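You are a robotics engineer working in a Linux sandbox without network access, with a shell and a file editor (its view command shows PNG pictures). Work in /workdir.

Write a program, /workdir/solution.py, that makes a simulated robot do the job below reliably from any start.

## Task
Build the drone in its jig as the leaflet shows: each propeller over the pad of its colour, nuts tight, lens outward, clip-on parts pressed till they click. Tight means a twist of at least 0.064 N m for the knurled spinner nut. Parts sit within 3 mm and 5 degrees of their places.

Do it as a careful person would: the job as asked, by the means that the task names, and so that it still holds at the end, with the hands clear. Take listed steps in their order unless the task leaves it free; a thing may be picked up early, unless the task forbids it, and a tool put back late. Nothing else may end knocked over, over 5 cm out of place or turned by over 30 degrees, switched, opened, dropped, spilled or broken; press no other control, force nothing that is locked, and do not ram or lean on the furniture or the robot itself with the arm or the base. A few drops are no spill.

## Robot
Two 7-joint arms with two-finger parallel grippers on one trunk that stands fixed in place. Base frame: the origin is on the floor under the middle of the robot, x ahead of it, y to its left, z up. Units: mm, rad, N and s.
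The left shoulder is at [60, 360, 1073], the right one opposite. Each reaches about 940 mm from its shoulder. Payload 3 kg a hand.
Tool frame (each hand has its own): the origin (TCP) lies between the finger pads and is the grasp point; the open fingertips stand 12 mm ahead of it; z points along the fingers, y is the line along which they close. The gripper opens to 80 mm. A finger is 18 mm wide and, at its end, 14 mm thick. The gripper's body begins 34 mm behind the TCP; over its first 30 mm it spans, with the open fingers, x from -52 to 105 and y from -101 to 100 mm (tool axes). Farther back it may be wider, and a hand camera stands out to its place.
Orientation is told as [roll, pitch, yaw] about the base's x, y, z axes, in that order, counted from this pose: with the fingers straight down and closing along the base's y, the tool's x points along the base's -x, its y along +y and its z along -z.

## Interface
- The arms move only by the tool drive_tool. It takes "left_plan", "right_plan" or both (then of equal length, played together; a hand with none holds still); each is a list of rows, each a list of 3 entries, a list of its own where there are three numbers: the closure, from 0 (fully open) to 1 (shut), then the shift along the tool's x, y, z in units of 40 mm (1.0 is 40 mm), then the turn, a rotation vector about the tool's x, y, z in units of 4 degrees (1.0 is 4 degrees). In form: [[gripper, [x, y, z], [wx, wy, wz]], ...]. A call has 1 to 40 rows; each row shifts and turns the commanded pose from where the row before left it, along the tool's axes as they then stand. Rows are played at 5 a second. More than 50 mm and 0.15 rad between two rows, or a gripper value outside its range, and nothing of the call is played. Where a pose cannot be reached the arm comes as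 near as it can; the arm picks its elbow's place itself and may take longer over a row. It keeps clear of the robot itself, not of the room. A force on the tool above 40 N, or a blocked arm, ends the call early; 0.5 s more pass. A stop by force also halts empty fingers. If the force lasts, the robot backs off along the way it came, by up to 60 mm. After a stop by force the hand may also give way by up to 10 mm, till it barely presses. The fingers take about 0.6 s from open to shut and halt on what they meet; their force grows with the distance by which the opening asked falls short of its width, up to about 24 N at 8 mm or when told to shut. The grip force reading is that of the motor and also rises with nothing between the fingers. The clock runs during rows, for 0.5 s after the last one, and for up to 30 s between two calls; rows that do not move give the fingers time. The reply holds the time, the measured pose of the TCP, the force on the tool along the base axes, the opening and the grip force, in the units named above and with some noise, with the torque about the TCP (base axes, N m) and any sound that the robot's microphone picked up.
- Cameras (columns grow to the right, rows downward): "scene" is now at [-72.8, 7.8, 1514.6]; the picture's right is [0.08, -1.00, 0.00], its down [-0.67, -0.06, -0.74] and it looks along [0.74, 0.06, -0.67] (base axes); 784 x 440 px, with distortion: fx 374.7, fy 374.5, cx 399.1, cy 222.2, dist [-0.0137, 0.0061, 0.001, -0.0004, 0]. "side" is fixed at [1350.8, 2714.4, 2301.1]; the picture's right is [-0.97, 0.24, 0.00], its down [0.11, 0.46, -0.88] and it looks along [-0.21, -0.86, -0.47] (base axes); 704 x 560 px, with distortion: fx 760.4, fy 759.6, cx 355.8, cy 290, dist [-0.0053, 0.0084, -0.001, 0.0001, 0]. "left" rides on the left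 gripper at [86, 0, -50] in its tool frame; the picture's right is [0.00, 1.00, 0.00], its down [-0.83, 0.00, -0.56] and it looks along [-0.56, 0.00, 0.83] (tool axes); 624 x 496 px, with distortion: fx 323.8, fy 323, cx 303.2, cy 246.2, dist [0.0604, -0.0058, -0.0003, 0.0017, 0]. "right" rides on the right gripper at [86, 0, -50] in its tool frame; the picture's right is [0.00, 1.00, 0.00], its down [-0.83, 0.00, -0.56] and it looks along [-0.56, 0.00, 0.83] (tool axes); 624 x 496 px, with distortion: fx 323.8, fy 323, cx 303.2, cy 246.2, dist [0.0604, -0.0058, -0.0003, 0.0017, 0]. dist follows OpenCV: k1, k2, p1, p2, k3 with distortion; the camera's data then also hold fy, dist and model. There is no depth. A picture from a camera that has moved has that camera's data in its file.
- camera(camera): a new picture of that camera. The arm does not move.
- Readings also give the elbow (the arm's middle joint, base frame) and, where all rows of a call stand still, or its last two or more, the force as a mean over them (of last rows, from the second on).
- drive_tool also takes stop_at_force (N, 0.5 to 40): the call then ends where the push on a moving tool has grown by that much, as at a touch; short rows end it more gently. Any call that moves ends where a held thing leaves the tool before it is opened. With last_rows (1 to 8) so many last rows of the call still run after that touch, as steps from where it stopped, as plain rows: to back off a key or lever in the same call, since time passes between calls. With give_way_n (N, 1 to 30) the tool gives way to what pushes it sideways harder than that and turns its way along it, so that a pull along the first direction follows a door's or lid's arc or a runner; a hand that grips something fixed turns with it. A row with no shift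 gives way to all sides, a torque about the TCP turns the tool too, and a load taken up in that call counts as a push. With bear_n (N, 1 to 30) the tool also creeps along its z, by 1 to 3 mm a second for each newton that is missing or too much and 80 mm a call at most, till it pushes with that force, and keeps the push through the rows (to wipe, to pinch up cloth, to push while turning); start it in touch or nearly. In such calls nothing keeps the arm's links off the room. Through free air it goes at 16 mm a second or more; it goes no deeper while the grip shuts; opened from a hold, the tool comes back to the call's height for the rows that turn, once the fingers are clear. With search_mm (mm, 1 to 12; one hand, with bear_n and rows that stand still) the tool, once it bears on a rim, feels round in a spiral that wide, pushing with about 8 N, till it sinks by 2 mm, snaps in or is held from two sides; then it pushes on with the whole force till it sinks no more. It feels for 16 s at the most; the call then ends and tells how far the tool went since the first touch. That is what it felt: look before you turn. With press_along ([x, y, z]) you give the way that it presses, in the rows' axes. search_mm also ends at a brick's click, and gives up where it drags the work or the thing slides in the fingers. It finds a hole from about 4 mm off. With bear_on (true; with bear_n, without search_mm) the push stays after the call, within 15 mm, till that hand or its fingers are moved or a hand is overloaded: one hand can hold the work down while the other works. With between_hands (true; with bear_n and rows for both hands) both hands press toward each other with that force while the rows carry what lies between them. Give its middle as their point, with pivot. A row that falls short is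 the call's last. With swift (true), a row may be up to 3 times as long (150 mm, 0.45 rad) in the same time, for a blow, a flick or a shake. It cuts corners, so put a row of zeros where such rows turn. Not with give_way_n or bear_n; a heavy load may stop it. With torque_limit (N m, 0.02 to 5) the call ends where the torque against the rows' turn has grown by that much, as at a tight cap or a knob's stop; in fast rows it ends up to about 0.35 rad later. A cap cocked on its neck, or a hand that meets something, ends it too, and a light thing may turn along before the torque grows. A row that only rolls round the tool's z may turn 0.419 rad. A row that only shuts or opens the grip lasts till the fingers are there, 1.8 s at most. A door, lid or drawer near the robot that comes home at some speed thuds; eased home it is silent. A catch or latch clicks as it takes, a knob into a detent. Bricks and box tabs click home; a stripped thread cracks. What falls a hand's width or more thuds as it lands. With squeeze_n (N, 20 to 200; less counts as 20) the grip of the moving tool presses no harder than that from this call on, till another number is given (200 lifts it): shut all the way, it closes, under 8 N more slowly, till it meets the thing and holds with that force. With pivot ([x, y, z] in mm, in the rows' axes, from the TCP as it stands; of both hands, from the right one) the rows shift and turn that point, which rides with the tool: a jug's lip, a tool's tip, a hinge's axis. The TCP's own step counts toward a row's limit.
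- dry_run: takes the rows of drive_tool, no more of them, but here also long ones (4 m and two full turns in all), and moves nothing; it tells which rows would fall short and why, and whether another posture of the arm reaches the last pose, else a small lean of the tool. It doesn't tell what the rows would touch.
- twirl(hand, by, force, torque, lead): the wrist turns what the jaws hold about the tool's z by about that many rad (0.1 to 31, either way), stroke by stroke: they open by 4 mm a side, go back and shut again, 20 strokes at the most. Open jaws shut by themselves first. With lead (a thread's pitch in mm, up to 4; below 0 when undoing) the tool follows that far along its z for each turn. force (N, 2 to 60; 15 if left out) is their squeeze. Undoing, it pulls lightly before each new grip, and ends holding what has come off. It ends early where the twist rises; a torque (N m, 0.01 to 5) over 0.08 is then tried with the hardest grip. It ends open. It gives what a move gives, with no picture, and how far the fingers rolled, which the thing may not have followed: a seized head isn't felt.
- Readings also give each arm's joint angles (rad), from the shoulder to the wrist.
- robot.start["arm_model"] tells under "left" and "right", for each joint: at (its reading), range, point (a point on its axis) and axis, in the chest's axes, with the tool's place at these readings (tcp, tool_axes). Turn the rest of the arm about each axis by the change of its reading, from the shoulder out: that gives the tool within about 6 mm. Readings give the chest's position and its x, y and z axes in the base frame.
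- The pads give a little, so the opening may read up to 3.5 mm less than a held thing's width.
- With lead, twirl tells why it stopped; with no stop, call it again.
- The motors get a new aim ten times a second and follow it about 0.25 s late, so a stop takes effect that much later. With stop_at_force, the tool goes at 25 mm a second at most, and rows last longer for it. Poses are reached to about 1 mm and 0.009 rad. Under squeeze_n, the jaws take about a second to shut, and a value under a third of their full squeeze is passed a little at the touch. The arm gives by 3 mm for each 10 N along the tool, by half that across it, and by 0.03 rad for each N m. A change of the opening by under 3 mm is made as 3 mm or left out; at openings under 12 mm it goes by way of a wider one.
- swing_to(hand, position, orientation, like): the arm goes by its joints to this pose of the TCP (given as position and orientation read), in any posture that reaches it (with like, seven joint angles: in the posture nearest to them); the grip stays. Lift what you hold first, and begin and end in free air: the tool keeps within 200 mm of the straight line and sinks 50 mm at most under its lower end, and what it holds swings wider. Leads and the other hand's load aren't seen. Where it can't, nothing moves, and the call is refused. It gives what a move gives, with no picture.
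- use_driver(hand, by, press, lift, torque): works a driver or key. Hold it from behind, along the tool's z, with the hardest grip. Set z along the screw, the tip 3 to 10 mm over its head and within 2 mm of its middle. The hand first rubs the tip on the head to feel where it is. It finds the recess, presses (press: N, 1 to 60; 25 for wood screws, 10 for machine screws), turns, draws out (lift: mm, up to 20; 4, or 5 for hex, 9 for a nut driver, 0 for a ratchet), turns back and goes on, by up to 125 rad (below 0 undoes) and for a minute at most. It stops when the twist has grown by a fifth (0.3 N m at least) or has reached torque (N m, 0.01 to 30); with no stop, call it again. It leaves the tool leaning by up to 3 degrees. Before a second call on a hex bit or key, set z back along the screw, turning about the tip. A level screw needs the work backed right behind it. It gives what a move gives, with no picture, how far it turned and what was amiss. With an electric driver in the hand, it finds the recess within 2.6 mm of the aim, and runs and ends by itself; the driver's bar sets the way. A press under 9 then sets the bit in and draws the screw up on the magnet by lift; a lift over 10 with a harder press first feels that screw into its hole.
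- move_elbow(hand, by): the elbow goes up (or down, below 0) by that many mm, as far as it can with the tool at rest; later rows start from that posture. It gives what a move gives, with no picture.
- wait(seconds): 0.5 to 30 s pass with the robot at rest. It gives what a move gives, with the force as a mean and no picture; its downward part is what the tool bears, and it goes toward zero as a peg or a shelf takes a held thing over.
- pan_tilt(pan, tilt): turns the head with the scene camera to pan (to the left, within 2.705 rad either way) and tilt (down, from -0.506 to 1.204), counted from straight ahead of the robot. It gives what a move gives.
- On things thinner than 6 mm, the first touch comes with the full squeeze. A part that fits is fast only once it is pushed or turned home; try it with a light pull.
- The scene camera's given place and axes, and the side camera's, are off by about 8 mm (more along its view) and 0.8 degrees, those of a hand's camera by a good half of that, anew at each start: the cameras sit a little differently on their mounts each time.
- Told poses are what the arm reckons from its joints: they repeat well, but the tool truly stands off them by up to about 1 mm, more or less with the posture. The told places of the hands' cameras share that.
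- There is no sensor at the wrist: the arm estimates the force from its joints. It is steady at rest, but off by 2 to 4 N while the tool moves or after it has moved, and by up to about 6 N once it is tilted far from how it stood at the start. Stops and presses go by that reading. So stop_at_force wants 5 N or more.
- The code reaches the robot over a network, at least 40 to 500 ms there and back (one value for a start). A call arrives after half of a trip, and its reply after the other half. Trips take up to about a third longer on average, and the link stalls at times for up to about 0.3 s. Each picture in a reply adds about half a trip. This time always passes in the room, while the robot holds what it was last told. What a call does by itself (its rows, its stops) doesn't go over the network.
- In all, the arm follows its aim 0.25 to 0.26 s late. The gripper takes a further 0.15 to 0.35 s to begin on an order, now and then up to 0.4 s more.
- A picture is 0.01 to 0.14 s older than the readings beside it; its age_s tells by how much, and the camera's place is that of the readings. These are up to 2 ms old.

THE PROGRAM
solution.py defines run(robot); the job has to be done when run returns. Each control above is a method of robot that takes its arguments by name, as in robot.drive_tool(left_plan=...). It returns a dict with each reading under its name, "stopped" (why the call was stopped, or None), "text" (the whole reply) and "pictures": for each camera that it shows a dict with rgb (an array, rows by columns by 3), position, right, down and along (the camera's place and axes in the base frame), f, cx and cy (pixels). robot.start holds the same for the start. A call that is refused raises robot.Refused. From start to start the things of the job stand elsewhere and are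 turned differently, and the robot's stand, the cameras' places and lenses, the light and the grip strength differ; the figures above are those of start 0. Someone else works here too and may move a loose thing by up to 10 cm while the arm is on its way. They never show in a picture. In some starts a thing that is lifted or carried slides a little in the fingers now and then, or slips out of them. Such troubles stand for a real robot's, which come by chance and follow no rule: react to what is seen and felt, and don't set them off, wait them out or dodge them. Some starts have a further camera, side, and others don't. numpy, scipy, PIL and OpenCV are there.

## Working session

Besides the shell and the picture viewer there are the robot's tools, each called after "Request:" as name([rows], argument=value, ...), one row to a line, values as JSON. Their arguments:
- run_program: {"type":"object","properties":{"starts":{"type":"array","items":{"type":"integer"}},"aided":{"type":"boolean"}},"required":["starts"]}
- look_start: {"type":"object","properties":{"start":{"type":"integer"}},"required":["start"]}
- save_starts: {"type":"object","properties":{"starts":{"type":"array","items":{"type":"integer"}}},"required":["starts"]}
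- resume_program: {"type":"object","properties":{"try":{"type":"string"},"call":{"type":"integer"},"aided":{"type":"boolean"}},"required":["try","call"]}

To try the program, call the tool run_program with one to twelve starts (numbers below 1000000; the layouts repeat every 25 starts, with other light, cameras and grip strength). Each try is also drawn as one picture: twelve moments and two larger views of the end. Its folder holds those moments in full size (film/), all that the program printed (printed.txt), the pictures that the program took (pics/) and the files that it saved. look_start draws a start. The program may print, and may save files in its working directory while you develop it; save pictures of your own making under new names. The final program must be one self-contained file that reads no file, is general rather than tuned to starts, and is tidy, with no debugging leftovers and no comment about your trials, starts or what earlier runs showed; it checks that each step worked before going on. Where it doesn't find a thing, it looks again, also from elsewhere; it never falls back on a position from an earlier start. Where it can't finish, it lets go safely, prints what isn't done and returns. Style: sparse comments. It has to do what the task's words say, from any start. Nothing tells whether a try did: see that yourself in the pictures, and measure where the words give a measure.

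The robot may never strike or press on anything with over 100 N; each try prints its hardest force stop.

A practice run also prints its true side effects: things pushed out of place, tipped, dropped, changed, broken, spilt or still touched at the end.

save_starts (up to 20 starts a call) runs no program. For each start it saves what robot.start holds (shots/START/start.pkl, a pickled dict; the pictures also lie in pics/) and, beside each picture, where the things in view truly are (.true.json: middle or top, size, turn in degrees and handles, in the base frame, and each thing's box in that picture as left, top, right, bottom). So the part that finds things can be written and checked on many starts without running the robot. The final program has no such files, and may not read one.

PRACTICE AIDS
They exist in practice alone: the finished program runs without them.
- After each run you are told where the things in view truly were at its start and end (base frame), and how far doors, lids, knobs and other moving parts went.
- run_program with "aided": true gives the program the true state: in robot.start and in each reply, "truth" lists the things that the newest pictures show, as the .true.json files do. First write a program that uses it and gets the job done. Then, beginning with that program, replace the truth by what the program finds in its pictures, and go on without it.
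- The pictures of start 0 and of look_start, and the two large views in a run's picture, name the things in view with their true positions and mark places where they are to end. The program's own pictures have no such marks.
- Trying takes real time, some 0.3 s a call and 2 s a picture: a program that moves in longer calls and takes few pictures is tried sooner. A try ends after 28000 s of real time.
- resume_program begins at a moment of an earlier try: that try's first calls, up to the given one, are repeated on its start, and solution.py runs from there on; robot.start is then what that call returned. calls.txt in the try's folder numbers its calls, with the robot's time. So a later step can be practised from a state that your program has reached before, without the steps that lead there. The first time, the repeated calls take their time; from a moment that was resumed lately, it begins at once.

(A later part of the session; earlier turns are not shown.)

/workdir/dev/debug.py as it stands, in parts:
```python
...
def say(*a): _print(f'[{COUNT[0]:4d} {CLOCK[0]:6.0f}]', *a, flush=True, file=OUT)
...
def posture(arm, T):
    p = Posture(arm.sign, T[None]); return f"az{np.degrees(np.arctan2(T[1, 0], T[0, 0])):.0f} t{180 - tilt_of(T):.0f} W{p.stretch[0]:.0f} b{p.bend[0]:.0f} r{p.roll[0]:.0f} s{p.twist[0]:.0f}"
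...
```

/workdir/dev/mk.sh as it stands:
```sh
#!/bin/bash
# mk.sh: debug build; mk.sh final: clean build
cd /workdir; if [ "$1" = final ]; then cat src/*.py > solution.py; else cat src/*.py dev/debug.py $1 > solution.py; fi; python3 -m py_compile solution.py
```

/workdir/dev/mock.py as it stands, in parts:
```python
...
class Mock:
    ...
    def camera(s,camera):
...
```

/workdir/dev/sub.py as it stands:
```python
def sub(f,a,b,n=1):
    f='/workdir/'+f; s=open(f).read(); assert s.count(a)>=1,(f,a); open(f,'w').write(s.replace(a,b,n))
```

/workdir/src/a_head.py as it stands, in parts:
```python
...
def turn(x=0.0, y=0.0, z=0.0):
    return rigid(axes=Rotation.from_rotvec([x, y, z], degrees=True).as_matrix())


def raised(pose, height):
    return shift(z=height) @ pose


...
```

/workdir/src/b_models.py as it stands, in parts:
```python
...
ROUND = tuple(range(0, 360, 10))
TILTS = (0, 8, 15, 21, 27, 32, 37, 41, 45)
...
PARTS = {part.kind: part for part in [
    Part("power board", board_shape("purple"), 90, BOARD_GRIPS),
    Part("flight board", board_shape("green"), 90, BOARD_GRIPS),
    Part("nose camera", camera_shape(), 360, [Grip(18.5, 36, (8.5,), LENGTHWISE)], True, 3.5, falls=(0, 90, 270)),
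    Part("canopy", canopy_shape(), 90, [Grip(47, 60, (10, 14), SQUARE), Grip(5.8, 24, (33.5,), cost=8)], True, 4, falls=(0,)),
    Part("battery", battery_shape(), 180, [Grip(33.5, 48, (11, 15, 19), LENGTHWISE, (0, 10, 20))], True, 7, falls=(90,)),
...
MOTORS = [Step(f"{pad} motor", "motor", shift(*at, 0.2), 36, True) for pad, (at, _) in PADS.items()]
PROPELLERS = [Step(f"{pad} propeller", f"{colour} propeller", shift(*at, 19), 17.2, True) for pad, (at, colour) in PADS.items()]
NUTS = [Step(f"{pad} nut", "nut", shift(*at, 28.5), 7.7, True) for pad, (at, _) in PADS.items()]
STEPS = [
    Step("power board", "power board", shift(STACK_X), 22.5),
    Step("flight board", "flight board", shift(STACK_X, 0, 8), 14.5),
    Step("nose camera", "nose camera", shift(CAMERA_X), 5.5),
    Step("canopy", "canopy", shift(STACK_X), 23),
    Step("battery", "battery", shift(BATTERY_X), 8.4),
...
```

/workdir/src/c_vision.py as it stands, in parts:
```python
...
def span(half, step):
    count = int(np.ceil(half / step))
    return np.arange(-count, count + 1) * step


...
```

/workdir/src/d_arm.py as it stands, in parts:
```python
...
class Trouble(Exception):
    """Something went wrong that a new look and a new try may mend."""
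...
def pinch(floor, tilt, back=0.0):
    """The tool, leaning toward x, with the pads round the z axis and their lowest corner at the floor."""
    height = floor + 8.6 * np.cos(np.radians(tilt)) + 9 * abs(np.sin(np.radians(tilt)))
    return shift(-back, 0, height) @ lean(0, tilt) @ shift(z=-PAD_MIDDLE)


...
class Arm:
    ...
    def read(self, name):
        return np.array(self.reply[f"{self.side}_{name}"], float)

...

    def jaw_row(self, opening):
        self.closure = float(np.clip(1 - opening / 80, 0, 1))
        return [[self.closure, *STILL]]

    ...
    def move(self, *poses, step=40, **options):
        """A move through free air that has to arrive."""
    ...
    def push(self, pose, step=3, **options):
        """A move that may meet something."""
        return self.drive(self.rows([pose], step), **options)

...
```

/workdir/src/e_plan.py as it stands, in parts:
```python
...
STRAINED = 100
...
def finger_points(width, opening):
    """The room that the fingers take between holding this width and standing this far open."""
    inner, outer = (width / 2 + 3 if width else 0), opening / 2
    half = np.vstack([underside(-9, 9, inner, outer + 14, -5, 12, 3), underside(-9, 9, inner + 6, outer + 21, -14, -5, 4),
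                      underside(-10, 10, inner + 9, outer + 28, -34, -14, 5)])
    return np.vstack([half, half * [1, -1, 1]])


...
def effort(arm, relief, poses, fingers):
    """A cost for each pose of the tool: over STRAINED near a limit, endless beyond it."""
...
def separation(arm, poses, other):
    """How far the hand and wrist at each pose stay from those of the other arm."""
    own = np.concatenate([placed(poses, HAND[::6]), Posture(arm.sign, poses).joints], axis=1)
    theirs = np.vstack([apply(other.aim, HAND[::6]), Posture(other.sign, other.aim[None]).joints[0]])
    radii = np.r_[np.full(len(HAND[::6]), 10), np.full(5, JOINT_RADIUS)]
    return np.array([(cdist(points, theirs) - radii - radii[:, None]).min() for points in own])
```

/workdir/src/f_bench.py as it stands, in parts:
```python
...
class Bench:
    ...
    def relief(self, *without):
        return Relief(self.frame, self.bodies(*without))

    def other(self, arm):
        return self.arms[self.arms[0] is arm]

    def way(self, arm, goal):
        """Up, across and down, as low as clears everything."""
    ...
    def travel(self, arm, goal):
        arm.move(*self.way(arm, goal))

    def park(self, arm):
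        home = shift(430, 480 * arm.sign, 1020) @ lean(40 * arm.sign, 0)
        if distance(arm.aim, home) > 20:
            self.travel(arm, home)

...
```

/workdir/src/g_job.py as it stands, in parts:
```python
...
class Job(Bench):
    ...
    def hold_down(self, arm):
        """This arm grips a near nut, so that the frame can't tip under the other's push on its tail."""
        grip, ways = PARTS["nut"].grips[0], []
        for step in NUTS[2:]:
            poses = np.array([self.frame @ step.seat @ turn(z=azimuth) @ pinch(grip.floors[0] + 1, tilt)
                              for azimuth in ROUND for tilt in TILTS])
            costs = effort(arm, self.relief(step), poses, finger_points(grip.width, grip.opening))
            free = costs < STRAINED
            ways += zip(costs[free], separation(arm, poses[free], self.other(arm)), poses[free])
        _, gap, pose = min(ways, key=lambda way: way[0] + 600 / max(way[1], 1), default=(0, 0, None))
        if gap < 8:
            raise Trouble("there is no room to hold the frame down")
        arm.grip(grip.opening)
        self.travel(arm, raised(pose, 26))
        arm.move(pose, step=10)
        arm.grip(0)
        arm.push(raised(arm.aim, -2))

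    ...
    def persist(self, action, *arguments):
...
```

```bash
cd /workdir && cat > dev/ex21.py <<'EOF'

def scan_hold(self, arm):
    grip, ways = PARTS["nut"].grips[0], []
    step = NUTS[2]
    say('left joints', self.other(arm).read('joint angles'), self.other(arm).read('elbow'))
    for azimuth in range(0, 360, 30):
        for tilt in (-30, -15, 0, 15, 30, 42):
            pose = self.frame @ step.seat @ turn(z=azimuth) @ pinch(grip.floors[0] + 1, tilt)
            cost = effort(arm, self.relief(step), pose[None], finger_points(grip.width, grip.opening))[0]
            if cost > STRAINED: continue
            gap = separation(arm, pose[None], self.other(arm))[0]
            rows = copy.copy(arm).rows([*self.way(arm, raised(pose, 26)), pose])
            if len(rows) > 40: say('  scan', azimuth, tilt, 'rows', len(rows)); continue
            text = self.robot.dry_run(right_plan=rows)['text']
            ok = 'every row is in reach' in text
            say('  scan', azimuth, tilt, f'cost {cost:.1f} gap {gap:.0f}', posture(arm, pose), len(rows), 'OK' if ok else text[:400].replace('\n', ' '))
            if ok: ways.append((cost + 600 / max(gap, 1), pose))
    _, pose = min(ways, key=lambda w: w[0])
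    arm.grip(grip.opening)
    self.travel(arm, raised(pose, 26))
    arm.move(pose, step=10)
    arm.grip(0)
    arm.push(raised(arm.aim, -2))
    say('  hold_down', arm.side, posture(arm, arm.pose), arm.width, arm.lag, arm.read('ft_force'), arm.read('joint angles'))
    self.robot.camera(camera='scene')
Job.hold_down = scan_hold

def _run(robot):
    job = Job(robot)
    job.persist(job.get_bearings); job.persist(job.take_stock)
    for action, step in [(job.install, STEPS[3]), (job.install, MOTORS[2]), (job.install, PROPELLERS[2]), (job.install, NUTS[2]), (job.tighten, NUTS[2]), (job.install, STEPS[-2]), (job.install, STEPS[-1])]:
        job.persist(action, step)
    for arm in job.arms: job.park(arm)
ATTEMPTS = 2
EOF
dev/mk.sh dev/ex21.py
```

```text
(no output)
```

Request:
run_program(starts=[8,9])

```text
start 8: the program ran to its end; ended at 399 s after 261 calls; force stops 0; side effects: none; picture: runs/019_start8/film.png
truly, at the start (base frame, mm): motor middle [634.0, -143.0, 757.0], turned -87.0 degrees; propeller middle [678.0, 381.0, 760.0], turned -96.0 degrees; motor middle [638.0, -208.0, 757.0], turned -87.0 degrees; propeller middle [747.0, 374.0, 760.0], turned -96.0 degrees; motor middle [699.0, -140.0, 757.0], turned -87.0 degrees; propeller middle [817.0, 366.0, 760.0], turned -96.0 degrees; motor middle [702.0, -205.0, 757.0], turned -87.0 degrees; propeller middle [886.0, 358.0, 760.0], turned -96.0 degrees; power board middle [774.0, -135.0, 752.0], turned -87.0 degrees; flight board middle [778.0, -210.0, 752.0], turned -87.0 degrees; knurled spinner nut middle [667.0, 280.0, 758.0], turned -96.0 degrees; knurled spinner nut middle [736.0, 272.0, 758.0], turned -96.0 degrees; knurled spinner nut middle [806.0, 265.0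, 758.0], turned -96.0 degrees; knurled spinner nut middle [875.0, 257.0, 758.0], turned -96.0 degrees; nose camera middle [642.0, -278.0, 758.0], turned -87.0 degrees; canopy middle [859.0, -134.0, 767.0], turned -87.0 degrees
truly, at the end (base frame, mm): motor middle [685.0, -33.0, 791.0], turned -70.0 degrees; propeller middle [678.0, 381.0, 760.0], turned -96.0 degrees; motor middle [637.0, -208.0, 757.0], turned -87.0 degrees; propeller middle [685.0, -33.0, 805.0], turned -91.0 degrees; motor middle [699.0, -140.0, 757.0], turned -87.0 degrees; propeller middle [817.0, 366.0, 760.0], turned -96.0 degrees; motor middle [702.0, -205.0, 757.0], turned -87.0 degrees; propeller middle [886.0, 358.0, 760.0], turned -96.0 degrees; power board middle [774.0, -136.0, 752.0], turned -87.0 degrees; flight board middle [778.0, -210.0, 752.0], turned -87.0 degrees; knurled spinner nut middle [667.0, 280.0, 758.0], turned -96.0 degrees; knurled spinner nut middle [685.0, -33.0, 821.0], turned 143.0 degrees; knurled spinner nut middle [806.0, 265.0, 758.0], turned -96.0 degrees; knurled spinner nut middle [875.0, 257.0, 758.0], turned -96.0 degrees; nose camera middle [642.0, -278.0, 758.0], turned -87.0 degrees; canopy middle [754.0, 62.0, 802.0], turned -90.0 degrees

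start 9: the program ran to its end; ended at 398 s after 260 calls; force stops 0; side effects: none; picture: runs/019_start9/film.png
truly, at the start (base frame, mm): motor middle [679.0, -130.0, 757.0], turned -97.0 degrees; propeller middle [618.0, 332.0, 760.0], turned -84.0 degrees; motor middle [671.0, -194.0, 757.0], turned -97.0 degrees; propeller middle [687.0, 339.0, 760.0], turned -84.0 degrees; motor middle [743.0, -138.0, 757.0], turned -97.0 degrees; propeller middle [757.0, 346.0, 760.0], turned -84.0 degrees; motor middle [735.0, -203.0, 757.0], turned -97.0 degrees; propeller middle [827.0, 353.0, 760.0], turned -84.0 degrees; power board middle [818.0, -148.0, 752.0], turned -97.0 degrees; flight board middle [808.0, -222.0, 752.0], turned -97.0 degrees; knurled spinner nut middle [628.0, 230.0, 758.0], turned -84.0 degrees; knurled spinner nut middle [697.0, 237.0, 758.0], turned -84.0 degrees; knurled spinner nut middle [767.0, 244.0, 758.0], turned -84.0 degrees; knurled spinner nut middle [837.0, 251.0, 758.0], turned -84.0 degrees; nose camera middle [662.0, -264.0, 758.0], turned -97.0 degrees; canopy middle [902.0, -162.0, 767.0], turned -97.0 degrees
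truly, at the end (base frame, mm): motor middle [679.0, -130.0, 757.0], turned -97.0 degrees; propeller middle [618.0, 332.0, 760.0], turned -84.0 degrees; motor middle [671.0, -194.0, 757.0], turned -97.0 degrees; propeller middle [687.0, 339.0, 760.0], turned -84.0 degrees; motor middle [743.0, -138.0, 757.0], turned -97.0 degrees; propeller middle [685.0, -32.0, 805.0], turned -91.0 degrees; motor middle [684.0, -33.0, 791.0], turned -78.0 degrees; propeller middle [827.0, 353.0, 760.0], turned -84.0 degrees; power board middle [818.0, -148.0, 752.0], turned -97.0 degrees; flight board middle [808.0, -222.0, 752.0], turned -97.0 degrees; knurled spinner nut middle [684.0, -33.0, 821.0], turned 136.0 degrees; knurled spinner nut middle [697.0, 237.0, 758.0], turned -84.0 degrees; knurled spinner nut middle [767.0, 244.0, 758.0], turned -84.0 degrees; knurled spinner nut middle [837.0, 251.0, 758.0], turned -84.0 degrees; nose camera middle [662.0, -264.0, 758.0], turned -97.0 degrees; canopy middle [754.0, 62.0, 802.0], turned -90.0 degrees
```

```bash
cd /workdir && sed -n '/install antenna/,$p' runs/019_start8/log.txt | cut -c1-330; echo; sed -n '/install antenna/,$p' runs/019_start9/log.txt | grep -v scan | cut -c1-260
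```

```text
[ 133    274] == install antenna real 352 cpu 19
[ 133    274]  take antenna right cost 7.6 w15.7 [ 841.49 -273.67  748.47] az0 t8 W674 b45 r-173 s1 -> az-0 t8 W588 b33 r-134 s9
[ 142    293]   took w 14.8 grip 44.8
[ 144    298]   load [-0.09 -0.51 -0.43 -0.31  0.12 -0.02] [0.88, 0.88]
[ 146    300]   lower True off [0.1  0.88 0.42] F [-0.8 -0.4 -0.6]
[ 150    304]   set aside [('antenna', array([610.21,  63.16, 742.72]))]
[ 150    304]  take antenna left cost 10.3 w15.7 [610.21  63.16 742.72] az20 t27 W514 b23 r-78 s62 -> az-20 t27 W691 b29 r-180 s0
[ 158    320]   took w 14.6 grip 44.8
[ 160    324]   load [-0.12 -0.24  0.39 -0.14 -0.03  0.02] [0.93, 0.93]
[ 160    324]   frame [770.21  61.58 782.03] -0.44 [0.86, 0.87]
[ 160    324]   sight [-0.21 -1.19 20.31 -0.27 -0.1  -0.28] F [-1.5  1.6  0.7] w 14.6
[ 163    327]   lower True off [-0.22 -0.47  1.38] F [-1.8  1.4  2.6]
[ 163    327] left joints [-0.14  1.43  1.06  0.94 -1.34  0.83 -2.71] [ 386.1  334.2 1078.9]
[ 164    327]   scan 0 -15 cost 5.6 gap -25 az-0 t15 W669 b70 r-157 s7 20 right hand would fall short: row 17 (row 17: the arm would meet the other arm; short by 24.0 mm and 0.035 rad; no clear posture reaches the last pose from here; it does with the tool turned by [0.244, 0.0, -0.07] rad about the base axes)
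[ 165    327]   scan 0 0 cost 4.9 gap -32 az-0 t0 W619 b47 r-152 s0 20 right hand would fall short: row 17 (row 17: the arm would meet the other arm; short by 27.0 mm and 0.035 rad; no clear posture reaches the last pose from here; it does with the tool turned by [0.262, 0.0, 0.0] rad about the base axes)
[ 166    327]   scan 0 15 cost 5.7 gap -26 az-0 t15 W577 b27 r-138 s16 20 right hand would fall short: row 17 (row 17: the arm would meet the other arm; short by 25.0 mm and 0.035 rad; no clear posture reaches the last pose from here; it does with the tool turned by [0.244, 0.0, 0.07] rad about the base axes)
[ 167    327]   scan 0 30 cost 8.8 gap -7 az-0 t30 W558 b15 r-108 s60 20 right hand would fall short: row 17 (row 17: the arm would meet the other arm; short by 22.0 mm and 0.052 rad; another posture of the arm reaches the last pose)
[ 168    327]   scan 30 -15 cost 5.8 gap -39 az30 t15 W675 b73 r-182 s0 20 right hand would fall short: row 16, 17 (row 16: the arm would meet the other arm; short by 3.0 mm and 0.0 rad; no clear posture reaches the last pose from here; it does with the tool turned by [0.244, -0.07, -0.052] rad about the base axes)
[ 169    327]   scan 30 0 cost 4.9 gap -32 az30 t0 W619 b47 r-182 s0 20 right hand would fall short: row 17 (row 17: the arm would meet the other arm; short by 21.0 mm and 0.052 rad; no clear posture reaches the last pose from here; it does with the tool turned by [0.227, 0.122, 0.0] rad about the base axes)
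[ 170    327]   scan 30 15 cost 5.9 gap -11 az30 t15 W570 b22 r-183 s1 20 OK
[ 171    327]   scan 60 -15 cost 6.7 gap -59 az60 t15 W667 b69 r-206 s8 20 right hand would fall short: row 17 (row 17: the arm would meet the other arm; short by 22.0 mm and 0.07 rad; no clear posture reaches the last pose from here; it does with the tool turned by [0.244, 0.052, -0.052] rad about the base axes)
[ 172    327]   scan 60 30 cost 9.4 gap 11 az60 t30 W563 b18 r101 s58 39 OK
[ 173    327]   scan 60 42 cost 10.4 gap 1 az60 t42 W563 b20 r72 s94 39 OK
[ 174    327]   scan 90 15 cost 8.0 gap 4 az90 t15 W599 b38 r99 s22 35 right hand would fall short: row 32 (row 32: the arm would meet the other arm; short by 16.0 mm and 0.122 rad; another posture of the arm reaches the last pose)
[ 175    327]   scan 90 30 cost 7.8 gap 10 az90 t30 W592 b38 r77 s47 35 OK
[ 176    327]   scan 90 42 cost 8.3 gap 3 az90 t42 W592 b43 r62 s65 36 OK
[ 177    327]   scan 120 -15 cost 9.7 gap -64 az120 t15 W621 b49 r104 s20 31 right hand would fall short: row 30, 31 (row 30: the arm would meet the other arm; short by 11.0 mm and 0.0 rad; no clear posture reaches the last pose from here; it does with the tool turned by [0.07, 0.244, -0.052] rad about the base axes)
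[ 178    327]   scan 120 0 cost 6.3 gap -32 az120 t0 W619 b47 r88 s0 31 OK
[ 179    327]   scan 120 15 cost 7.0 gap -7 az120 t15 W625 b51 r72 s20 31 OK
[ 180    327]   scan 120 30 cost 7.7 gap 2 az120 t30 W637 b59 r61 s35 31 OK
[ 181    327]   scan 120 42 cost 8.2 gap 14 az120 t42 W649 b68 r54 s45 32 OK
[ 182    327]   scan 150 -30 cost 9.1 gap -37 az150 t30 W587 b36 r100 s49 28 right hand would fall short: row 24, 25 (row 24: the arm would meet the other arm; short by 23.0 mm and 0.14 rad; no clear posture reaches the last pose from here; it does with the tool turned by [-0.14, -0.227, 0.0] rad about the base axes)
[ 183    327]   scan 150 -15 cost 7.0 gap -44 az150 t15 W596 b37 r77 s22 27 right hand would fall short: row 23, 24 (row 23: the arm would meet the other arm; short by 23.0 mm and 0.122 rad; no clear posture reaches the last pose from here; it does with the tool turned by [0.14, 0.227, 0.0] rad about the base axes)
[ 184    327]   scan 150 0 cost 6.2 gap -32 az150 t0 W619 b47 r58 s0 27 OK
[ 185    327]   scan 150 15 cost 6.9 gap -11 az150 t15 W650 b62 r48 s14 27 OK
[ 186    327]   scan 150 30 cost 7.6 gap -13 az150 t30 W685 b80 r43 s24 28 OK
[ 187    327]   scan 180 -30 cost 9.9 gap -7 az180 t30 W558 b15 r72 s60 24 right hand would fall short: row 21 (row 21: the arm would meet the other arm; short by 11.0 mm and 0.052 rad; another posture of the arm reaches the last pose)
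[ 188    327]   scan 180 -15 cost 6.8 gap -26 az180 t15 W577 b27 r42 s16 24 right hand would fall short: row 21 (row 21: the arm would meet the other arm; short by 24.0 mm and 0.105 rad; no clear posture reaches the last pose from here; it does with the tool turned by [0.244, 0.0, 0.07] rad about the base axes)
[ 189    327]   scan 180 0 cost 6.0 gap -32 az180 t0 W619 b47 r28 s0 24 right hand would fall short: row 20, 21 (row 20: the arm would meet the other arm; short by 6.0 mm and 0.035 rad; no clear posture reaches the last pose from here; it does with the tool turned by [0.0, 0.262, 0.0] rad about the base axes)
[ 190    327]   scan 180 15 cost 6.7 gap -25 az180 t15 W669 b70 r23 s7 24 right hand would fall short: row 20, 21 (row 20: the arm would meet the other arm; short by 7.0 mm and 0.035 rad; another posture of the arm reaches the last pose)
[ 191    327]   scan 210 -15 cost 6.9 gap -11 az-150 t15 W570 b22 r-3 s1 20 OK
[ 192    327]   scan 210 0 cost 5.8 gap -32 az-150 t0 W619 b47 r-2 s0 20 right hand would fall short: row 17 (row 17: the arm would meet the other arm; short by 6.0 mm and 0.017 rad; another posture of the arm reaches the last pose)
[ 193    327]   scan 210 15 cost 6.6 gap -39 az-150 t15 W675 b73 r-2 s0 20 right hand would fall short: row 17 (row 17: the arm would meet the other arm; short by 24.0 mm and 0.087 rad; no clear posture reaches the last pose from here; it does with the tool turned by [0.244, -0.07, -0.052] rad about the base axes)
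[ 194    327]   scan 240 -30 cost 8.4 gap 23 az-120 t30 W563 b18 r-79 s58 20 OK
[ 195    327]   scan 240 -15 cost 6.3 gap -0 az-120 t15 W579 b28 r-47 s17 20 OK
[ 196    327]   scan 240 0 cost 5.6 gap -32 az-120 t0 W619 b47 r-32 s0 20 OK
[ 197    327]   scan 240 15 cost 6.4 gap -59 az-120 t15 W667 b69 r-26 s8 20 right hand would fall short: row 20 (row 20: the arm would meet the other arm; short by 19.0 mm and 0.0 rad; no clear posture reaches the last pose from here; it does with the tool turned by [0.244, 0.052, -0.052] rad about the base axes)
[ 198    327]   scan 270 -30 cost 7.1 gap 13 az-90 t30 W592 b38 r-103 s47 20 OK
[ 199    327]   scan 270 -15 cost 6.1 gap -1 az-90 t15 W599 b38 r-81 s22 20 OK
[ 200    327]   scan 270 0 cost 5.4 gap -32 az-90 t0 W619 b47 r-62 s0 20 OK
[ 201    327]   scan 270 15 cost 6.3 gap -73 az-90 t15 W647 b60 r-51 s15 20 right hand would fall short: row 17, 19, 20 (row 17: the arm would meet the other arm; short by 6.0 mm and 0.017 rad; no clear posture reaches the last pose from here; it does with the tool turned by [0.192, 0.175, -0.052] rad about the base axes)
[ 202    327]   scan 270 30 cost 7.0 gap -98 az-90 t30 W680 b77 r-46 s25 20 right hand would fall short: row 16, 17, 19, 20 (row 16: the arm would meet the other arm; short by 10.0 mm and 0.017 rad; no clear posture reaches the last pose from here; it does with the tool turned by [0.524, 0.0, 0.0] rad about the base axes)
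[ 203    327]   scan 270 42 cost 10.3 gap -101 az-90 t42 W706 b92 r-46 s32 20 right hand would fall short: row 15, 16, 17, 19, 20 (row 15: the arm would meet the other arm; short by 5.0 mm and 0.017 rad; no clear posture reaches the last pose from here)
[ 204    327]   scan 300 -30 cost 6.6 gap -9 az-60 t30 W637 b59 r-119 s35 20 OK
[ 205    327]   scan 300 -15 cost 5.9 gap -14 az-60 t15 W625 b51 r-108 s20 20 OK
[ 206    327]   scan 300 0 cost 5.3 gap -32 az-60 t0 W619 b47 r-92 s0 20 OK
[ 207    327]   scan 300 15 cost 6.1 gap -64 az-60 t15 W621 b49 r-76 s20 20 right hand would fall short: row 17, 19, 20 (row 17: the arm would meet the other arm; short by 10.0 mm and 0.0 rad; no clear posture reaches the last pose from here; it does with the tool turned by [0.07, 0.244, -0.052] rad about the base axes)
[ 208    327]   scan 300 30 cost 6.9 gap -74 az-60 t30 W630 b56 r-63 s37 20 right hand would fall short: row 16, 17 (row 16: the arm would meet the other arm; short by 17.0 mm and 0.017 rad; no clear posture reaches the last pose from here; it does with the tool turned by [0.454, 0.262, 0.0] rad about the base axes)
[ 209    327]   scan 300 42 cost 7.6 gap -52 az-60 t42 W640 b64 r-55 s47 20 right hand would fall short: row 16, 17 (row 16: the arm would meet the other arm; short by 36.0 mm and 0.052 rad; no clear posture reaches the last pose from here; it does with the tool turned by [-0.454, -0.262, 0.0] rad about the base axes)
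[ 210    327]   scan 330 -30 cost 6.5 gap 1 az-30 t30 W685 b80 r-137 s24 20 OK
[ 211    327]   scan 330 -15 cost 5.8 gap -11 az-30 t15 W650 b62 r-132 s14 20 OK
[ 212    327]   scan 330 0 cost 5.1 gap -32 az-30 t0 W619 b47 r-122 s0 20 right hand would fall short: row 17 (row 17: the arm would meet the other arm; short by 14.0 mm and 0.0 rad; no clear posture reaches the last pose from here; it does with the tool turned by [0.227, -0.14, 0.0] rad about the base axes)
[ 213    327]   scan 330 15 cost 6.0 gap -44 az-30 t15 W596 b37 r-103 s22 20 right hand would fall short: row 17 (row 17: the arm would meet the other arm; short by 36.0 mm and 0.017 rad; no clear posture reaches the last pose from here; it does with the tool turned by [0.209, -0.122, 0.07] rad about the base axes)
[ 214    327]   scan 330 30 cost 6.8 gap -37 az-30 t30 W587 b36 r-80 s49 20 right hand would fall short: row 16, 17 (row 16: the arm would meet the other arm; short by 5.0 mm and 0.0 rad; no clear posture reaches the last pose from here; it does with the tool turned by [0.384, -0.227, 0.262] rad about the base axes)
[ 215    327]   scan 330 42 cost 7.5 gap -20 az-30 t42 W586 b40 r-63 s68 20 right hand would fall short: row 16, 17 (row 16: the arm would meet the other arm; short by 6.0 mm and 0.0 rad; no clear posture reaches the last pose from here; it does with the tool turned by [0.175, -0.105, 0.175] rad about the base axes)
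[ 220    344]   hold_down right az-121 t30 W563 b17 r-78 s58 14.8 1.3939683390492519 [-1.3 -0.6  2.5] [ 0.12  0.74  0.39  1.87  0.36  0.16 -1.03]
[ 228    350]     ! drive_tool None snap
[ 233    359]   press True 828.1/2 846.7/5 846.6/8 846.6/10 846.5/13 846.3/16 846.2/18 845.3/20 845.4/1 828.1/-1
[ 236    362]   frame [770.11  61.28 782.18] -0.15 [0.84, 0.84]
[ 236    362]   gauge antenna [ -0.    -0.03   0.46   0.     0.   -19.96] 0.56
[ 236    362] == install puck real 506 cpu 24
[ 236    362]  take puck right cost 9.0 w25.8 [ 721.32 -274.42  748.38] az-40 t15 W563 b24 r-107 s28 -> az20 t15 W677 b40 r-165 s5
[ 240    372]   follow puck [ 721.32 -274.42  748.38] [ 0.1  -1.27 -0.31  0.   -0.    0.03] 0.61 
[ 244    377]   took w 24.9 grip 45.6
[ 246    381]   load [ 0.13  0.05 -0.6   0.   -0.01  0.01] [0.83, 0.83]
[ 246    381]   frame [769.04  62.24 781.07] -0.14 [0.74, 0.74]
[ 246    381]   sight [-0.81  0.61 15.1  -0.07  0.19  0.07] F [-0.5  0.7 -0.5] w 24.9
[ 249    384]   lower True off [0.12 0.38 1.31] F [-0.7 -0.1  1.3]
[ 256    390]     ! drive_tool None snap
[ 257    391]   press True 832.7/4 832.6/7 832.6/9 832.5/12 832.5/15 832.4/18 831.8/19 831.8/-0
[ 260    394]   frame [769.29  62.38 780.92] -0.04 [0.75, 0.75]
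[ 260    394]   gauge puck [ 0.01 -0.01  0.27  0.    0.   19.93] 0.59
[ 261    399] end real 553 cpu 24

[ 134    276] == install antenna real 359 cpu 19
[ 134    276]  take antenna right cost 7.5 w15.7 [ 858.51 -297.46  748.54] az0 t8 W688 b49 r-175 s1 -> az20 t8 W582 b31 r-159 s5
[ 142    294]   took w 15.2 grip 29.5
[ 144    300]   load [-0.06  0.52 -0.05  0.44  0.34 -0.05] [0.87, 0.87]
[ 146    302]   lower True off [-0.09 -0.49  0.82] F [0.3 0.9 2.8]
[ 150    305]   set aside [('antenna', array([608.79,  60.68, 742.34]))]
[ 150    305]  take antenna left cost 10.1 w15.7 [608.79  60.68 742.34] az20 t27 W514 b23 r-77 s61 -> az-20 t27 W690 b29 r-179 s0
[ 158    321]   took w 15.2 grip 28.8
[ 160    325]   load [ 0.54 -0.77  0.23 -0.37  0.06  0.04] [0.9, 0.89]
[ 160    325]   frame [770.31  61.75 781.77] 0.04 [0.88, 0.88]
[ 160    325]   sight [ 0.25 -1.   19.54 -0.27  0.34  0.05] F [-2.6  0.1  3. ] w 15.2
[ 163    328]   lower True off [-0.36 -0.21  1.18] F [0.8 2.3 2.6]
[ 163    328] left joints [-0.05  1.29  0.76  0.97 -1.02  0.69 -2.75] [ 383.2  319.9 1104. ]
[ 220    344]   hold_down right az-119 t30 W563 b18 r-80 s58 14.7 1.7651428039005168 [1.2 2.3 2.6] [ 0.09  0.75  0.42  1.88  0.3   0.15 -1.  ]
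[ 227    349]     ! drive_tool None snap
[ 232    358]   press True 828.3/3 846.4/5 846.4/8 846.3/11 846.3/13 846.2/16 845.3/18 845.3/1 828.3/2
[ 235    361]   frame [770.27  62.01 781.87] -0.08 [0.85, 0.85]
[ 235    361]   gauge antenna [  0.    -0.03   0.16   0.     0.   -19.96] 0.58
[ 235    361] == install puck real 513 cpu 24
[ 235    361]  take puck right cost 9.1 w25.8 [ 740.82 -275.86  748.05] az-40 t15 W580 b26 r-110 s26 -> az20 t15 W677 b40 r-165 s5
[ 239    372]   follow puck [ 740.82 -275.86  748.05] [ 0.27 -1.17 -0.24  0.   -0.   -0.18] 0.6 
[ 243    376]   took w 24.9 grip 28.8
[ 245    380]   load [-0.31 -0.33 -0.34  0.02 -0.09 -0.01] [0.86, 0.85]
[ 245    380]   frame [769.98  61.47 781.26] -0.47 [0.78, 0.78]
[ 245    380]   sight [-0.72 -0.08 15.87 -0.06 -0.19  0.24] F [ 2.   0.7 -0.4] w 24.9
[ 248    383]   lower True off [-0.1  -0.13  1.38] F [ 1.2 -0.4  1.5]
[ 255    389]     ! drive_tool None snap
[ 256    390]   press True 832.6/4 832.6/7 832.5/10 832.5/13 832.6/16 832.5/19 831.0/20 831.1/0
[ 259    393]   frame [769.86  61.51 781.29] -0.38 [0.79, 0.79]
[ 259    393]   gauge puck [ 0.02 -0.04  0.26  0.    0.   20.08] 0.54
[ 260    398] end real 562 cpu 25
```

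```bash
cd /workdir && sed -n '1,/install antenna/p' runs/019_start8/log.txt | cut -c1-230
```

```text
[  20     41]  bearings [769.62  61.68 782.12] [array([ 1.05,  1.44, -7.98, -0.04, -0.17,  0.04]), array([ 7.43,  0.16, -0.99, -0.6 , -0.07,  0.  ])] [971.09 247.4  742.98]
[  29     66]   stock [('orange propeller', 0.71), ('teal propeller', 0.66), ('nut', 0.56), ('nut', 0.55), ('nut', 0.51), ('teal propeller', 0.48), ('orange propeller', 0.75), ('puck', 0.73), ('power board', 0.66), ('motor', 0.59)
[  29     66] == install canopy real 69 cpu 14
[  29     66]  take canopy right cost 16.9 w5.8 [ 857.76 -133.4   747.98] az24 t21 W682 b31 r-192 s6 -> az20 t21 W661 b30 r-162 s8
[  32     73]   follow canopy [ 857.76 -133.4   747.98] [ 0.42 -0.12 -0.66  0.    0.   -0.32] 0.56 
[  36     78]   took w 4.2 grip 45.0
[  38     81]   load [ 0.6   0.18 -0.09  0.11 -0.33 -0.37] [0.93, 0.93]
[  38     81]   frame [769.36  62.66 781.1 ] -0.03 [0.8, 0.8]
[  38     81]   sight [ 0.46  0.57 34.85  0.08 -0.24 -0.55] F [-1.2 -0.3 -0.5] w 4.2
[  43     86]   lower True off [0.1  0.04 0.97] F [0.  0.7 1.5]
[  48     90]     ! drive_tool None snap
[  49     91]   press True 830.3/5 830.3/8 830.2/11 830.1/13 829.8/16 829.3/-0
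[  52     94]   frame [769.55  62.55 780.86] -0.03 [0.73, 0.73]
[  52     94]   gauge canopy [-0.19 -0.1   0.49  0.    0.   -0.01] 0.52
[  52     94] == install near right motor real 100 cpu 14
[  52     94]  take motor right cost 7.2 w27.3 [ 633.92 -143.    748.42] az10 t0 W534 b30 r-169 s0 -> az20 t0 W621 b45 r-172 s0
[  55     99]   follow motor [ 633.92 -143.    748.42] [ 0.1   0.21 -0.13  0.    0.   -0.17] 0.57 
[  59    104]   took w 26.8 grip 44.7
[  61    107]   load [-0.77 -0.27 -0.53 -0.16  0.4   0.01] [0.93, 0.93]
[  61    107]   frame [769.    62.35 781.08] -0.04 [0.8, 0.8]
[  61    107]   sight [-0.57 -0.53 47.31 -0.37  0.63  0.13] F [-1.5 -0.2  0.5] w 26.8
[  67    113]   lower True off [0.74 0.09 0.38] F [-0.1 -0.1  1.1]
[  70    116]   frame [769.25  62.57 781.29] 0.04 [0.73, 0.73]
[  70    116]   gauge near right motor [ 0.01 -0.    0.12  0.    0.   20.06] 0.46
[  70    116] == install near right propeller real 127 cpu 15
[  70    116]  take teal propeller left cost 10.3 w14 [746.96 372.77 755.73] az84 t0 W607 b39 r-97 s0 -> az20 t0 W652 b51 r-128 s0
[  74    126]   follow teal propeller [746.96 372.77 755.73] [ 0.14 -0.04 -0.41 -0.   -0.   -0.06] 0.63 
[  78    132]   took w 12.9 grip 44.9
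[  80    136]   load [-0.73 -0.24  0.17 -0.09  0.16  0.21] [0.96, 0.96]
[  80    136]   frame [769.09  61.94 781.65] 0.1 [0.7, 0.71]
[  80    136]   sight [ 0.38  0.32 27.98  0.18  0.08  0.49] F [-0.2  1.   0.5] w 12.9
[  84    140]   lower True off [-0.24 -0.3  -0.28] F [-0.9  3.2  2.6]
[  87    143]   frame [768.93  61.71 781.54] 0.13 [0.7, 0.7]
[  87    143]   gauge near right propeller [ -0.04   0.07   0.07   0.     0.   -70.05] 0.63
[  87    143] == install near right nut real 157 cpu 16
[  87    143]  take nut left cost 8.7 w15.7 [736.12 272.47 748.44] az100 t0 W603 b38 r-73 s0 -> az-20 t0 W651 b51 r-168 s0
[  90    149]   follow nut [736.12 272.47 748.44] [ 0.01 -0.64 -0.09 -0.   -0.   -0.05] 0.38 
[  94    154]   took w 14.2 grip 45.4
[  96    159]   load [-0.01 -0.17 -0.62  0.05  0.08  0.  ] [0.83, 0.84]
[  96    159]   frame [769.    61.76 781.78] 0.01 [0.74, 0.73]
[  96    159]   sight [-0.6   0.54 20.34 -0.18  0.28  0.19] F [-2.   0.1  0.2] w 14.2
[  99    162]   lower True off [-0.21 -0.73  1.5 ] F [0.4 0.8 4.3]
[ 102    165]   frame [768.86  61.58 781.59] 0.03 [0.74, 0.74]
[ 102    165]   gauge near right nut [ -0.02  -0.06   5.06   0.     0.   -19.94] 0.55
[ 102    165] == tighten near right nut real 185 cpu 17
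[ 102    165]   sweep 70.0 ('right', array([639.98, -13.33, 813.16]), 'az30 t0 W590 b41 r-179 s0', array([662.15, -75.  , 813.16]))
[ 110    186]   frame [768.7   62.14 781.69] -0.02 [0.73, 0.32]
[ 110    186]   gauge near right propeller [ 0.04 -0.02 -1.3   0.    0.   -0.89] 0.66
[ 110    186]   strokes left 0 -119.19999999999999 285.6 12
[ 115    200]   frame [769.13  61.54 782.1 ] -0.03 [0.86, 0.85]
[ 115    200]   gauge near right nut [ -0.02   0.01   4.27   0.     0.   -20.  ] 0.48
[ 117    201]   frame [769.19  61.01 782.06] -0.12 [0.77, 0.77]
[ 117    201]   gauge near right nut [ -0.01   0.01   4.48   0.     0.   -20.01] 0.45
[ 120    216]   frame [769.25  61.33 781.82] -0.15 [0.76, 0.76]
[ 120    216]   gauge near right nut [ -0.04   0.02   3.31   0.     0.   -20.02] 0.51
[ 123    230]   frame [769.84  60.93 782.16] -0.04 [0.79, 0.79]
[ 123    230]   gauge near right nut [ -0.08   0.05   1.96   0.     0.   -20.07] 0.47
[ 126    244]   frame [769.65  61.43 781.97] 0.36 [0.81, 0.81]
[ 126    244]   gauge near right nut [ -0.02   0.01   0.76   0.     0.   -20.07] 0.46
[ 129    258]   frame [769.47  61.25 782.05] -0.33 [0.82, 0.82]
[ 129    258]   gauge near right nut [ -0.06   0.03  -0.2    0.     0.   -20.12] 0.49
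[ 132    272]   frame [769.41  61.56 782.21] -0.35 [0.82, 0.82]
[ 132    272]   gauge near right nut [ -0.07   0.04  -0.32   0.     0.   -20.17] 0.44
[ 133    274] == install antenna real 352 cpu 19
```

```bash
cd /workdir && cat > /tmp/e2.py <<'EOF'
exec(open('/workdir/dev/sub.py').read())
sub('src/g_job.py','''                              for azimuth in ROUND for tilt in TILTS])
            costs = effort(arm, self.relief(step), poses, finger_points(grip.width, grip.opening))
            free = costs < STRAINED
            ways += zip(costs[free], separation(arm, poses[free], self.other(arm)), poses[free])
        _, gap, pose = min(ways, key=lambda way: way[0] + 600 / max(way[1], 1), default=(0, 0, None))
        if gap < 8:
            raise Trouble("there is no room to hold the frame down")
        arm.grip(grip.opening)
        self.travel(arm, raised(pose, 26))
''','''                              for azimuth in ROUND[::2] for tilt in span(30, 10)])
            costs = effort(arm, self.relief(step), poses, finger_points(grip.width, grip.opening))
            free = costs < STRAINED
            ways += zip(costs[free] - 0.3 * separation(arm, poses[free], self.other(arm)), poses[free])
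        arm.grip(grip.opening)
        for _, pose in sorted(ways, key=lambda way: way[0])[:20]:
            if arm.can_follow([*self.way(arm, raised(pose, 26)), pose]):
                break
        else:
            raise Trouble("there is no room to hold the frame down")
        self.travel(arm, raised(pose, 26))
''')
sub('src/d_arm.py','''    def jaw_row(self, opening):
''','''    def can_follow(self, poses):
        rows = copy.copy(self).rows(poses)
        return len(rows) <= 40 and "fall short" not in self.robot.dry_run(**{f"{self.side}_plan": rows})["text"]

    def jaw_row(self, opening):
''')
EOF
python3 /tmp/e2.py
for f in runs/017_start*/log.txt runs/018_start*/log.txt; do grep -H -B3 -A6 "left the tool\|slipped" $f | grep -v "  frame\|  load" | cut -c6-250; done | head -120
```

```text
017_start1/log.txt-[  29     72]  take power board right cost 11.1 w38 [ 826.54 -119.11  748.65] az-1 t15 W680 b36 r-154 s9 -> az-0 t15 W688 b43 r-140 s12
017_start1/log.txt-[  32     79]   follow power board [ 826.54 -119.11  748.65] [ 0.48  0.44 -0.26 -0.   -0.    0.02] 0.6 
017_start1/log.txt-[  36     86]   took w 38.0 grip 29.1
017_start1/log.txt:[  37     88]     ! drive_tool stopped in row 4 (right hand): the held thing left the tool; the commanded pose is now the measured one None
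017_start1/log.txt:[  37     88] PRINT the right arm was stopped: stopped in row 4 (right hand): the held thing left the tool; the commanded pose is now the measured one.
017_start1/log.txt-[  37     88]  RECOVER [('left', array([ 430.1,  479.1, 1020. ]), 80.0, array([-0.29, -0.42, -0.02,  2.65, -0.01,  0.92, -2.75])), ('right', array([ 818.9, -100.4,  843.3]), 0.0, array([ 0.12,  1.01,  0.33,  1.21, -0.53,  0.75
017_start1/log.txt-[  42    100]   enlist [] missing {'power board': 1}
017_start1/log.txt-[  44    103]   enlist [] missing {'power board': 1}
017_start1/log.txt-[  47    112]   enlist [] missing {'power board': 1}
017_start1/log.txt-[  49    115]   enlist [('power board', 0.59)] missing {}
017_start1/log.txt-[  49    115]  take power board right cost 11.1 w38 [ 826.52 -119.11  748.62] az-2 t15 W680 b36 r-154 s9 -> az-0 t15 W688 b43 r-140 s12

017_start1/log.txt-[ 175    317]   lower True off [0.3  0.21 0.74] F [-0.2 -3.   1.7]
017_start1/log.txt-[ 179    321]  take battery right cost 13.8 w33.5 [ 909.73 -201.12  748.29] az-2 t27 W689 b25 r-156 s14 -> az-0 t27 W699 b36 r-132 s24
017_start1/log.txt-[ 182    327]   follow battery [ 909.73 -201.12  748.29] [ 0.34 -0.18  0.27 -0.    0.    0.16] 0.71 
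017_start1/log.txt:[ 186    333]     ! drive_tool stopped in row 3 (right hand): the held thing left the tool; the commanded pose is now the measured one None
017_start1/log.txt:[ 186    333] PRINT the right arm was stopped: stopped in row 3 (right hand): the held thing left the tool; the commanded pose is now the measured one.
017_start1/log.txt-[ 186    333]  RECOVER [('left', array([ 430.4,  480. , 1020. ]), 60.5, array([-0.17, -0.42, -0.15,  2.64, -0.07,  0.92, -2.71])), ('right', array([ 887.9, -200.6,  804.8]), 23.5, array([ 0.45,  1.19, -0.38,  1.09,  0.39,  0.4
017_start1/log.txt-[ 191    345]   enlist [] missing {'battery': 1}
017_start1/log.txt-[ 193    349]   enlist [] missing {'battery': 1}
017_start1/log.txt-[ 196    358]   enlist [] missing {'battery': 1}
017_start1/log.txt-[ 198    361]   enlist [] missing {'battery': 1}
017_start1/log.txt-[ 201    371]   enlist [] missing {'battery': 1}
018_start3/log.txt-[ 360    535]  take nut left cost 8.5 w15.7 [724.05 268.73 748.54] az70 t0 W591 b37 r-102 s0 -> az-10 t0 W570 b40 r-172 s0
018_start3/log.txt-[ 363    541]   follow nut [724.05 268.73 748.54] [-0.55  0.93 -0.04 -0.    0.   -0.02] 0.43 
018_start3/log.txt-[ 367    546]   took w 14.7 grip 29.7
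018_start3/log.txt:[ 368    549]     ! drive_tool stopped in row 13 (left hand): the held thing left the tool; the commanded pose is now the measured one thud
018_start3/log.txt:[ 368    549] PRINT the left arm was stopped: stopped in row 13 (left hand): the held thing left the tool; the commanded pose is now the measured one.
018_start3/log.txt-[ 368    549]  RECOVER [('left', array([690.7, 173.9, 853.3]), 0.0, array([-0.25,  0.72,  0.61,  1.76, -0.54,  0.83, -2.49])), ('right', array([ 430.7, -480.2, 1020.4]), 42.4, array([-0.97, -0.52,  0.65,  2.63,  0.37,  0.97, -
018_start3/log.txt-[ 372    554]   enlist [] missing {'nut': 1}
018_start3/log.txt-[ 374    557]   enlist [] missing {'nut': 1}
018_start3/log.txt-[ 376    560]   enlist [] missing {'nut': 1}
018_start3/log.txt-[ 378    563]   enlist [] missing {'nut': 1}
018_start3/log.txt-[ 380    566]   enlist [] missing {'nut': 1}
018_start5/log.txt-[ 108    209] == install battery real 243 cpu 17
018_start5/log.txt-[ 108    209]  take antenna right cost 6.8 w15.8 [ 833.68 -295.15  748.1 ] az-10 t0 W691 b58 r-165 s0 -> az20 t0 W608 b43 r-163 s0
018_start5/log.txt-[ 115    224]   took w 15.9 grip 30.4
018_start5/log.txt:[ 116    227]     ! drive_tool stopped in row 9 (right hand): the held thing left the tool; the commanded pose is now the measured one None
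018_start5/log.txt:[ 116    227] PRINT the right arm was stopped: stopped in row 9 (right hand): the held thing left the tool; the commanded pose is now the measured one.
018_start5/log.txt-[ 116    227]  RECOVER [('left', array([ 430.3,  479.1, 1019.6]), 79.9, array([-0.11, -0.43, -0.2 ,  2.65, -0.1 ,  0.92, -2.68])), ('right', array([ 739.6, -144.3,  888.8]), 0.0, array([-0.05,  0.76,  0.45,  1.5 , -0.38,  0.97
018_start5/log.txt-[ 119    231]   enlist [('antenna', 0.5)] missing {}
018_start5/log.txt-[ 119    231]  take battery right cost 8.8 w33.5 [ 865.61 -235.75  748.31] az-6 t15 W688 b38 r-160 s6 -> az0 t15 W580 b24 r-122 s23
018_start5/log.txt-[ 122    236]   follow battery [ 865.61 -235.75  748.31] [-0.07  0.37  0.25  0.    0.01 -0.07] 0.77 
018_start5/log.txt-[ 126    244]   took w 33.8 grip 30.0
018_start6/log.txt-[ 124    195]  take battery left cost 10.9 w33.5 [610.6   64.54 743.28] az-140 t15 W570 b43 r50 s20 -> az-0 t15 W685 b41 r-152 s9
018_start6/log.txt-[ 128    208]   follow battery [610.6   64.54 743.28] [ 0.21 -1.06 -0.48  0.01 -0.   -0.09] 0.74 
018_start6/log.txt-[ 132    214]   took w 33.5 grip 45.3
018_start6/log.txt:[ 133    215]     ! drive_tool stopped in row 4 (left hand): the held thing left the tool; the commanded pose is now the measured one None
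018_start6/log.txt:[ 133    215] PRINT the left arm was stopped: stopped in row 4 (left hand): the held thing left the tool; the commanded pose is now the measured one.
018_start6/log.txt-[ 133    215]  RECOVER [('left', array([616.3,  63.8, 866.3]), 22.1, array([0.21, 0.57, 0.26, 1.82, 0.12, 0.87, 0.97])), ('right', array([ 431. , -480.6, 1020.5]), 47.6, array([-0.61, -0.44,  0.3 ,  2.64,  0.16,  0.93, -2.88])
018_start6/log.txt-[ 138    229]   enlist [('battery', 0.48)] missing {}
018_start6/log.txt-[ 138    229]  take battery right cost 15.6 w33.5 [640.69  15.49 746.91] az-55 t27 W623 b51 r-61 s36 -> az-0 t27 W699 b36 r-132 s24
018_start6/log.txt-[ 141    235]   follow battery [640.69  15.49 746.91] [-1.47 -2.4  -0.43  0.    0.    0.64] 0.33 
018_start6/log.txt-[ 145    240]   took w 33.0 grip 44.8

018_start6/log.txt-[ 255    371]  take motor right cost 7.2 w27.3 [ 656.55 -163.02  748.11] az10 t0 W549 b32 r-172 s0 -> az20 t0 W622 b45 r-172 s0
018_start6/log.txt-[ 258    376]   follow motor [ 656.55 -163.02  748.11] [ 0.27 -0.34  0.13  0.    0.   -0.01] 0.49 
018_start6/log.txt-[ 262    382]   took w 26.5 grip 44.4
018_start6/log.txt:[ 263    384]     ! drive_tool stopped in row 6 (right hand): the held thing left the tool; the commanded pose is now the measured one None
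018_start6/log.txt:[ 263    384] PRINT the right arm was stopped: stopped in row 6 (right hand): the held thing left the tool; the commanded pose is now the measured one.
018_start6/log.txt-[ 263    384]  RECOVER [('left', array([ 430.2,  480.1, 1021.1]), 41.9, array([-0.28, -0.42, -0.04,  2.65, -0.02,  0.92, -2.75])), ('right', array([677.4, -69.8, 853.7]), 0.0, array([-0.35,  1.02,  1.01,  1.61, -0.96,  1.07, -
018_start6/log.txt-[ 267    389]   enlist [] missing {'motor': 1}
018_start6/log.txt-[ 269    391]   enlist [] missing {'motor': 1}
018_start6/log.txt-[ 271    394]   enlist [] missing {'motor': 1}
018_start6/log.txt-[ 273    396]   enlist [] missing {'motor': 1}
018_start6/log.txt-[ 275    399]   enlist [] missing {'motor': 1}
018_start7/log.txt-[ 276    463]  take teal propeller left cost 9.1 w14 [712.93 336.88 755.3 ] az93 t0 W574 b35 r-85 s0 -> az60 t0 W654 b51 r-88 s0
018_start7/log.txt-[ 279    471]   follow teal propeller [712.93 336.88 755.3 ] [-0.58 -0.33 -0.35 -0.    0.    0.04] 0.45 
018_start7/log.txt-[ 283    477]   took w 13.2 grip 28.0
018_start7/log.txt:[ 284    478]     ! drive_tool stopped in row 3 (left hand): the held thing left the tool; the commanded pose is now the measured one None
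018_start7/log.txt:[ 284    478] PRINT the left arm was stopped: stopped in row 3 (left hand): the held thing left the tool; the commanded pose is now the measured one.
018_start7/log.txt-[ 284    478]  RECOVER [('left', array([712. , 336.9, 853.4]), 0.0, array([-0.43,  0.67,  0.52,  1.79, -0.45,  0.8 , -1.21])), ('right', array([ 427.7, -478.5, 1021.8]), 42.0, array([-2.33,  0.87,  2.1 ,  2.59, -0.78,  1.21, -
018_start7/log.txt-[ 288    484]   enlist [('teal propeller', 0.44)] missing {}
018_start7/log.txt-[ 288    484]  take teal propeller left cost 9.1 w14 [712.28 337.21 755.21] az89 t0 W573 b35 r-89 s0 -> az60 t0 W654 b51 r-88 s0
018_start7/log.txt-[ 291    489]   follow teal propeller [712.28 337.21 755.21] [ 0.19 -0.09 -0.26 -0.    0.    0.03] 0.47 
018_start7/log.txt-[ 295    495]   took w 13.2 grip 28.0
```

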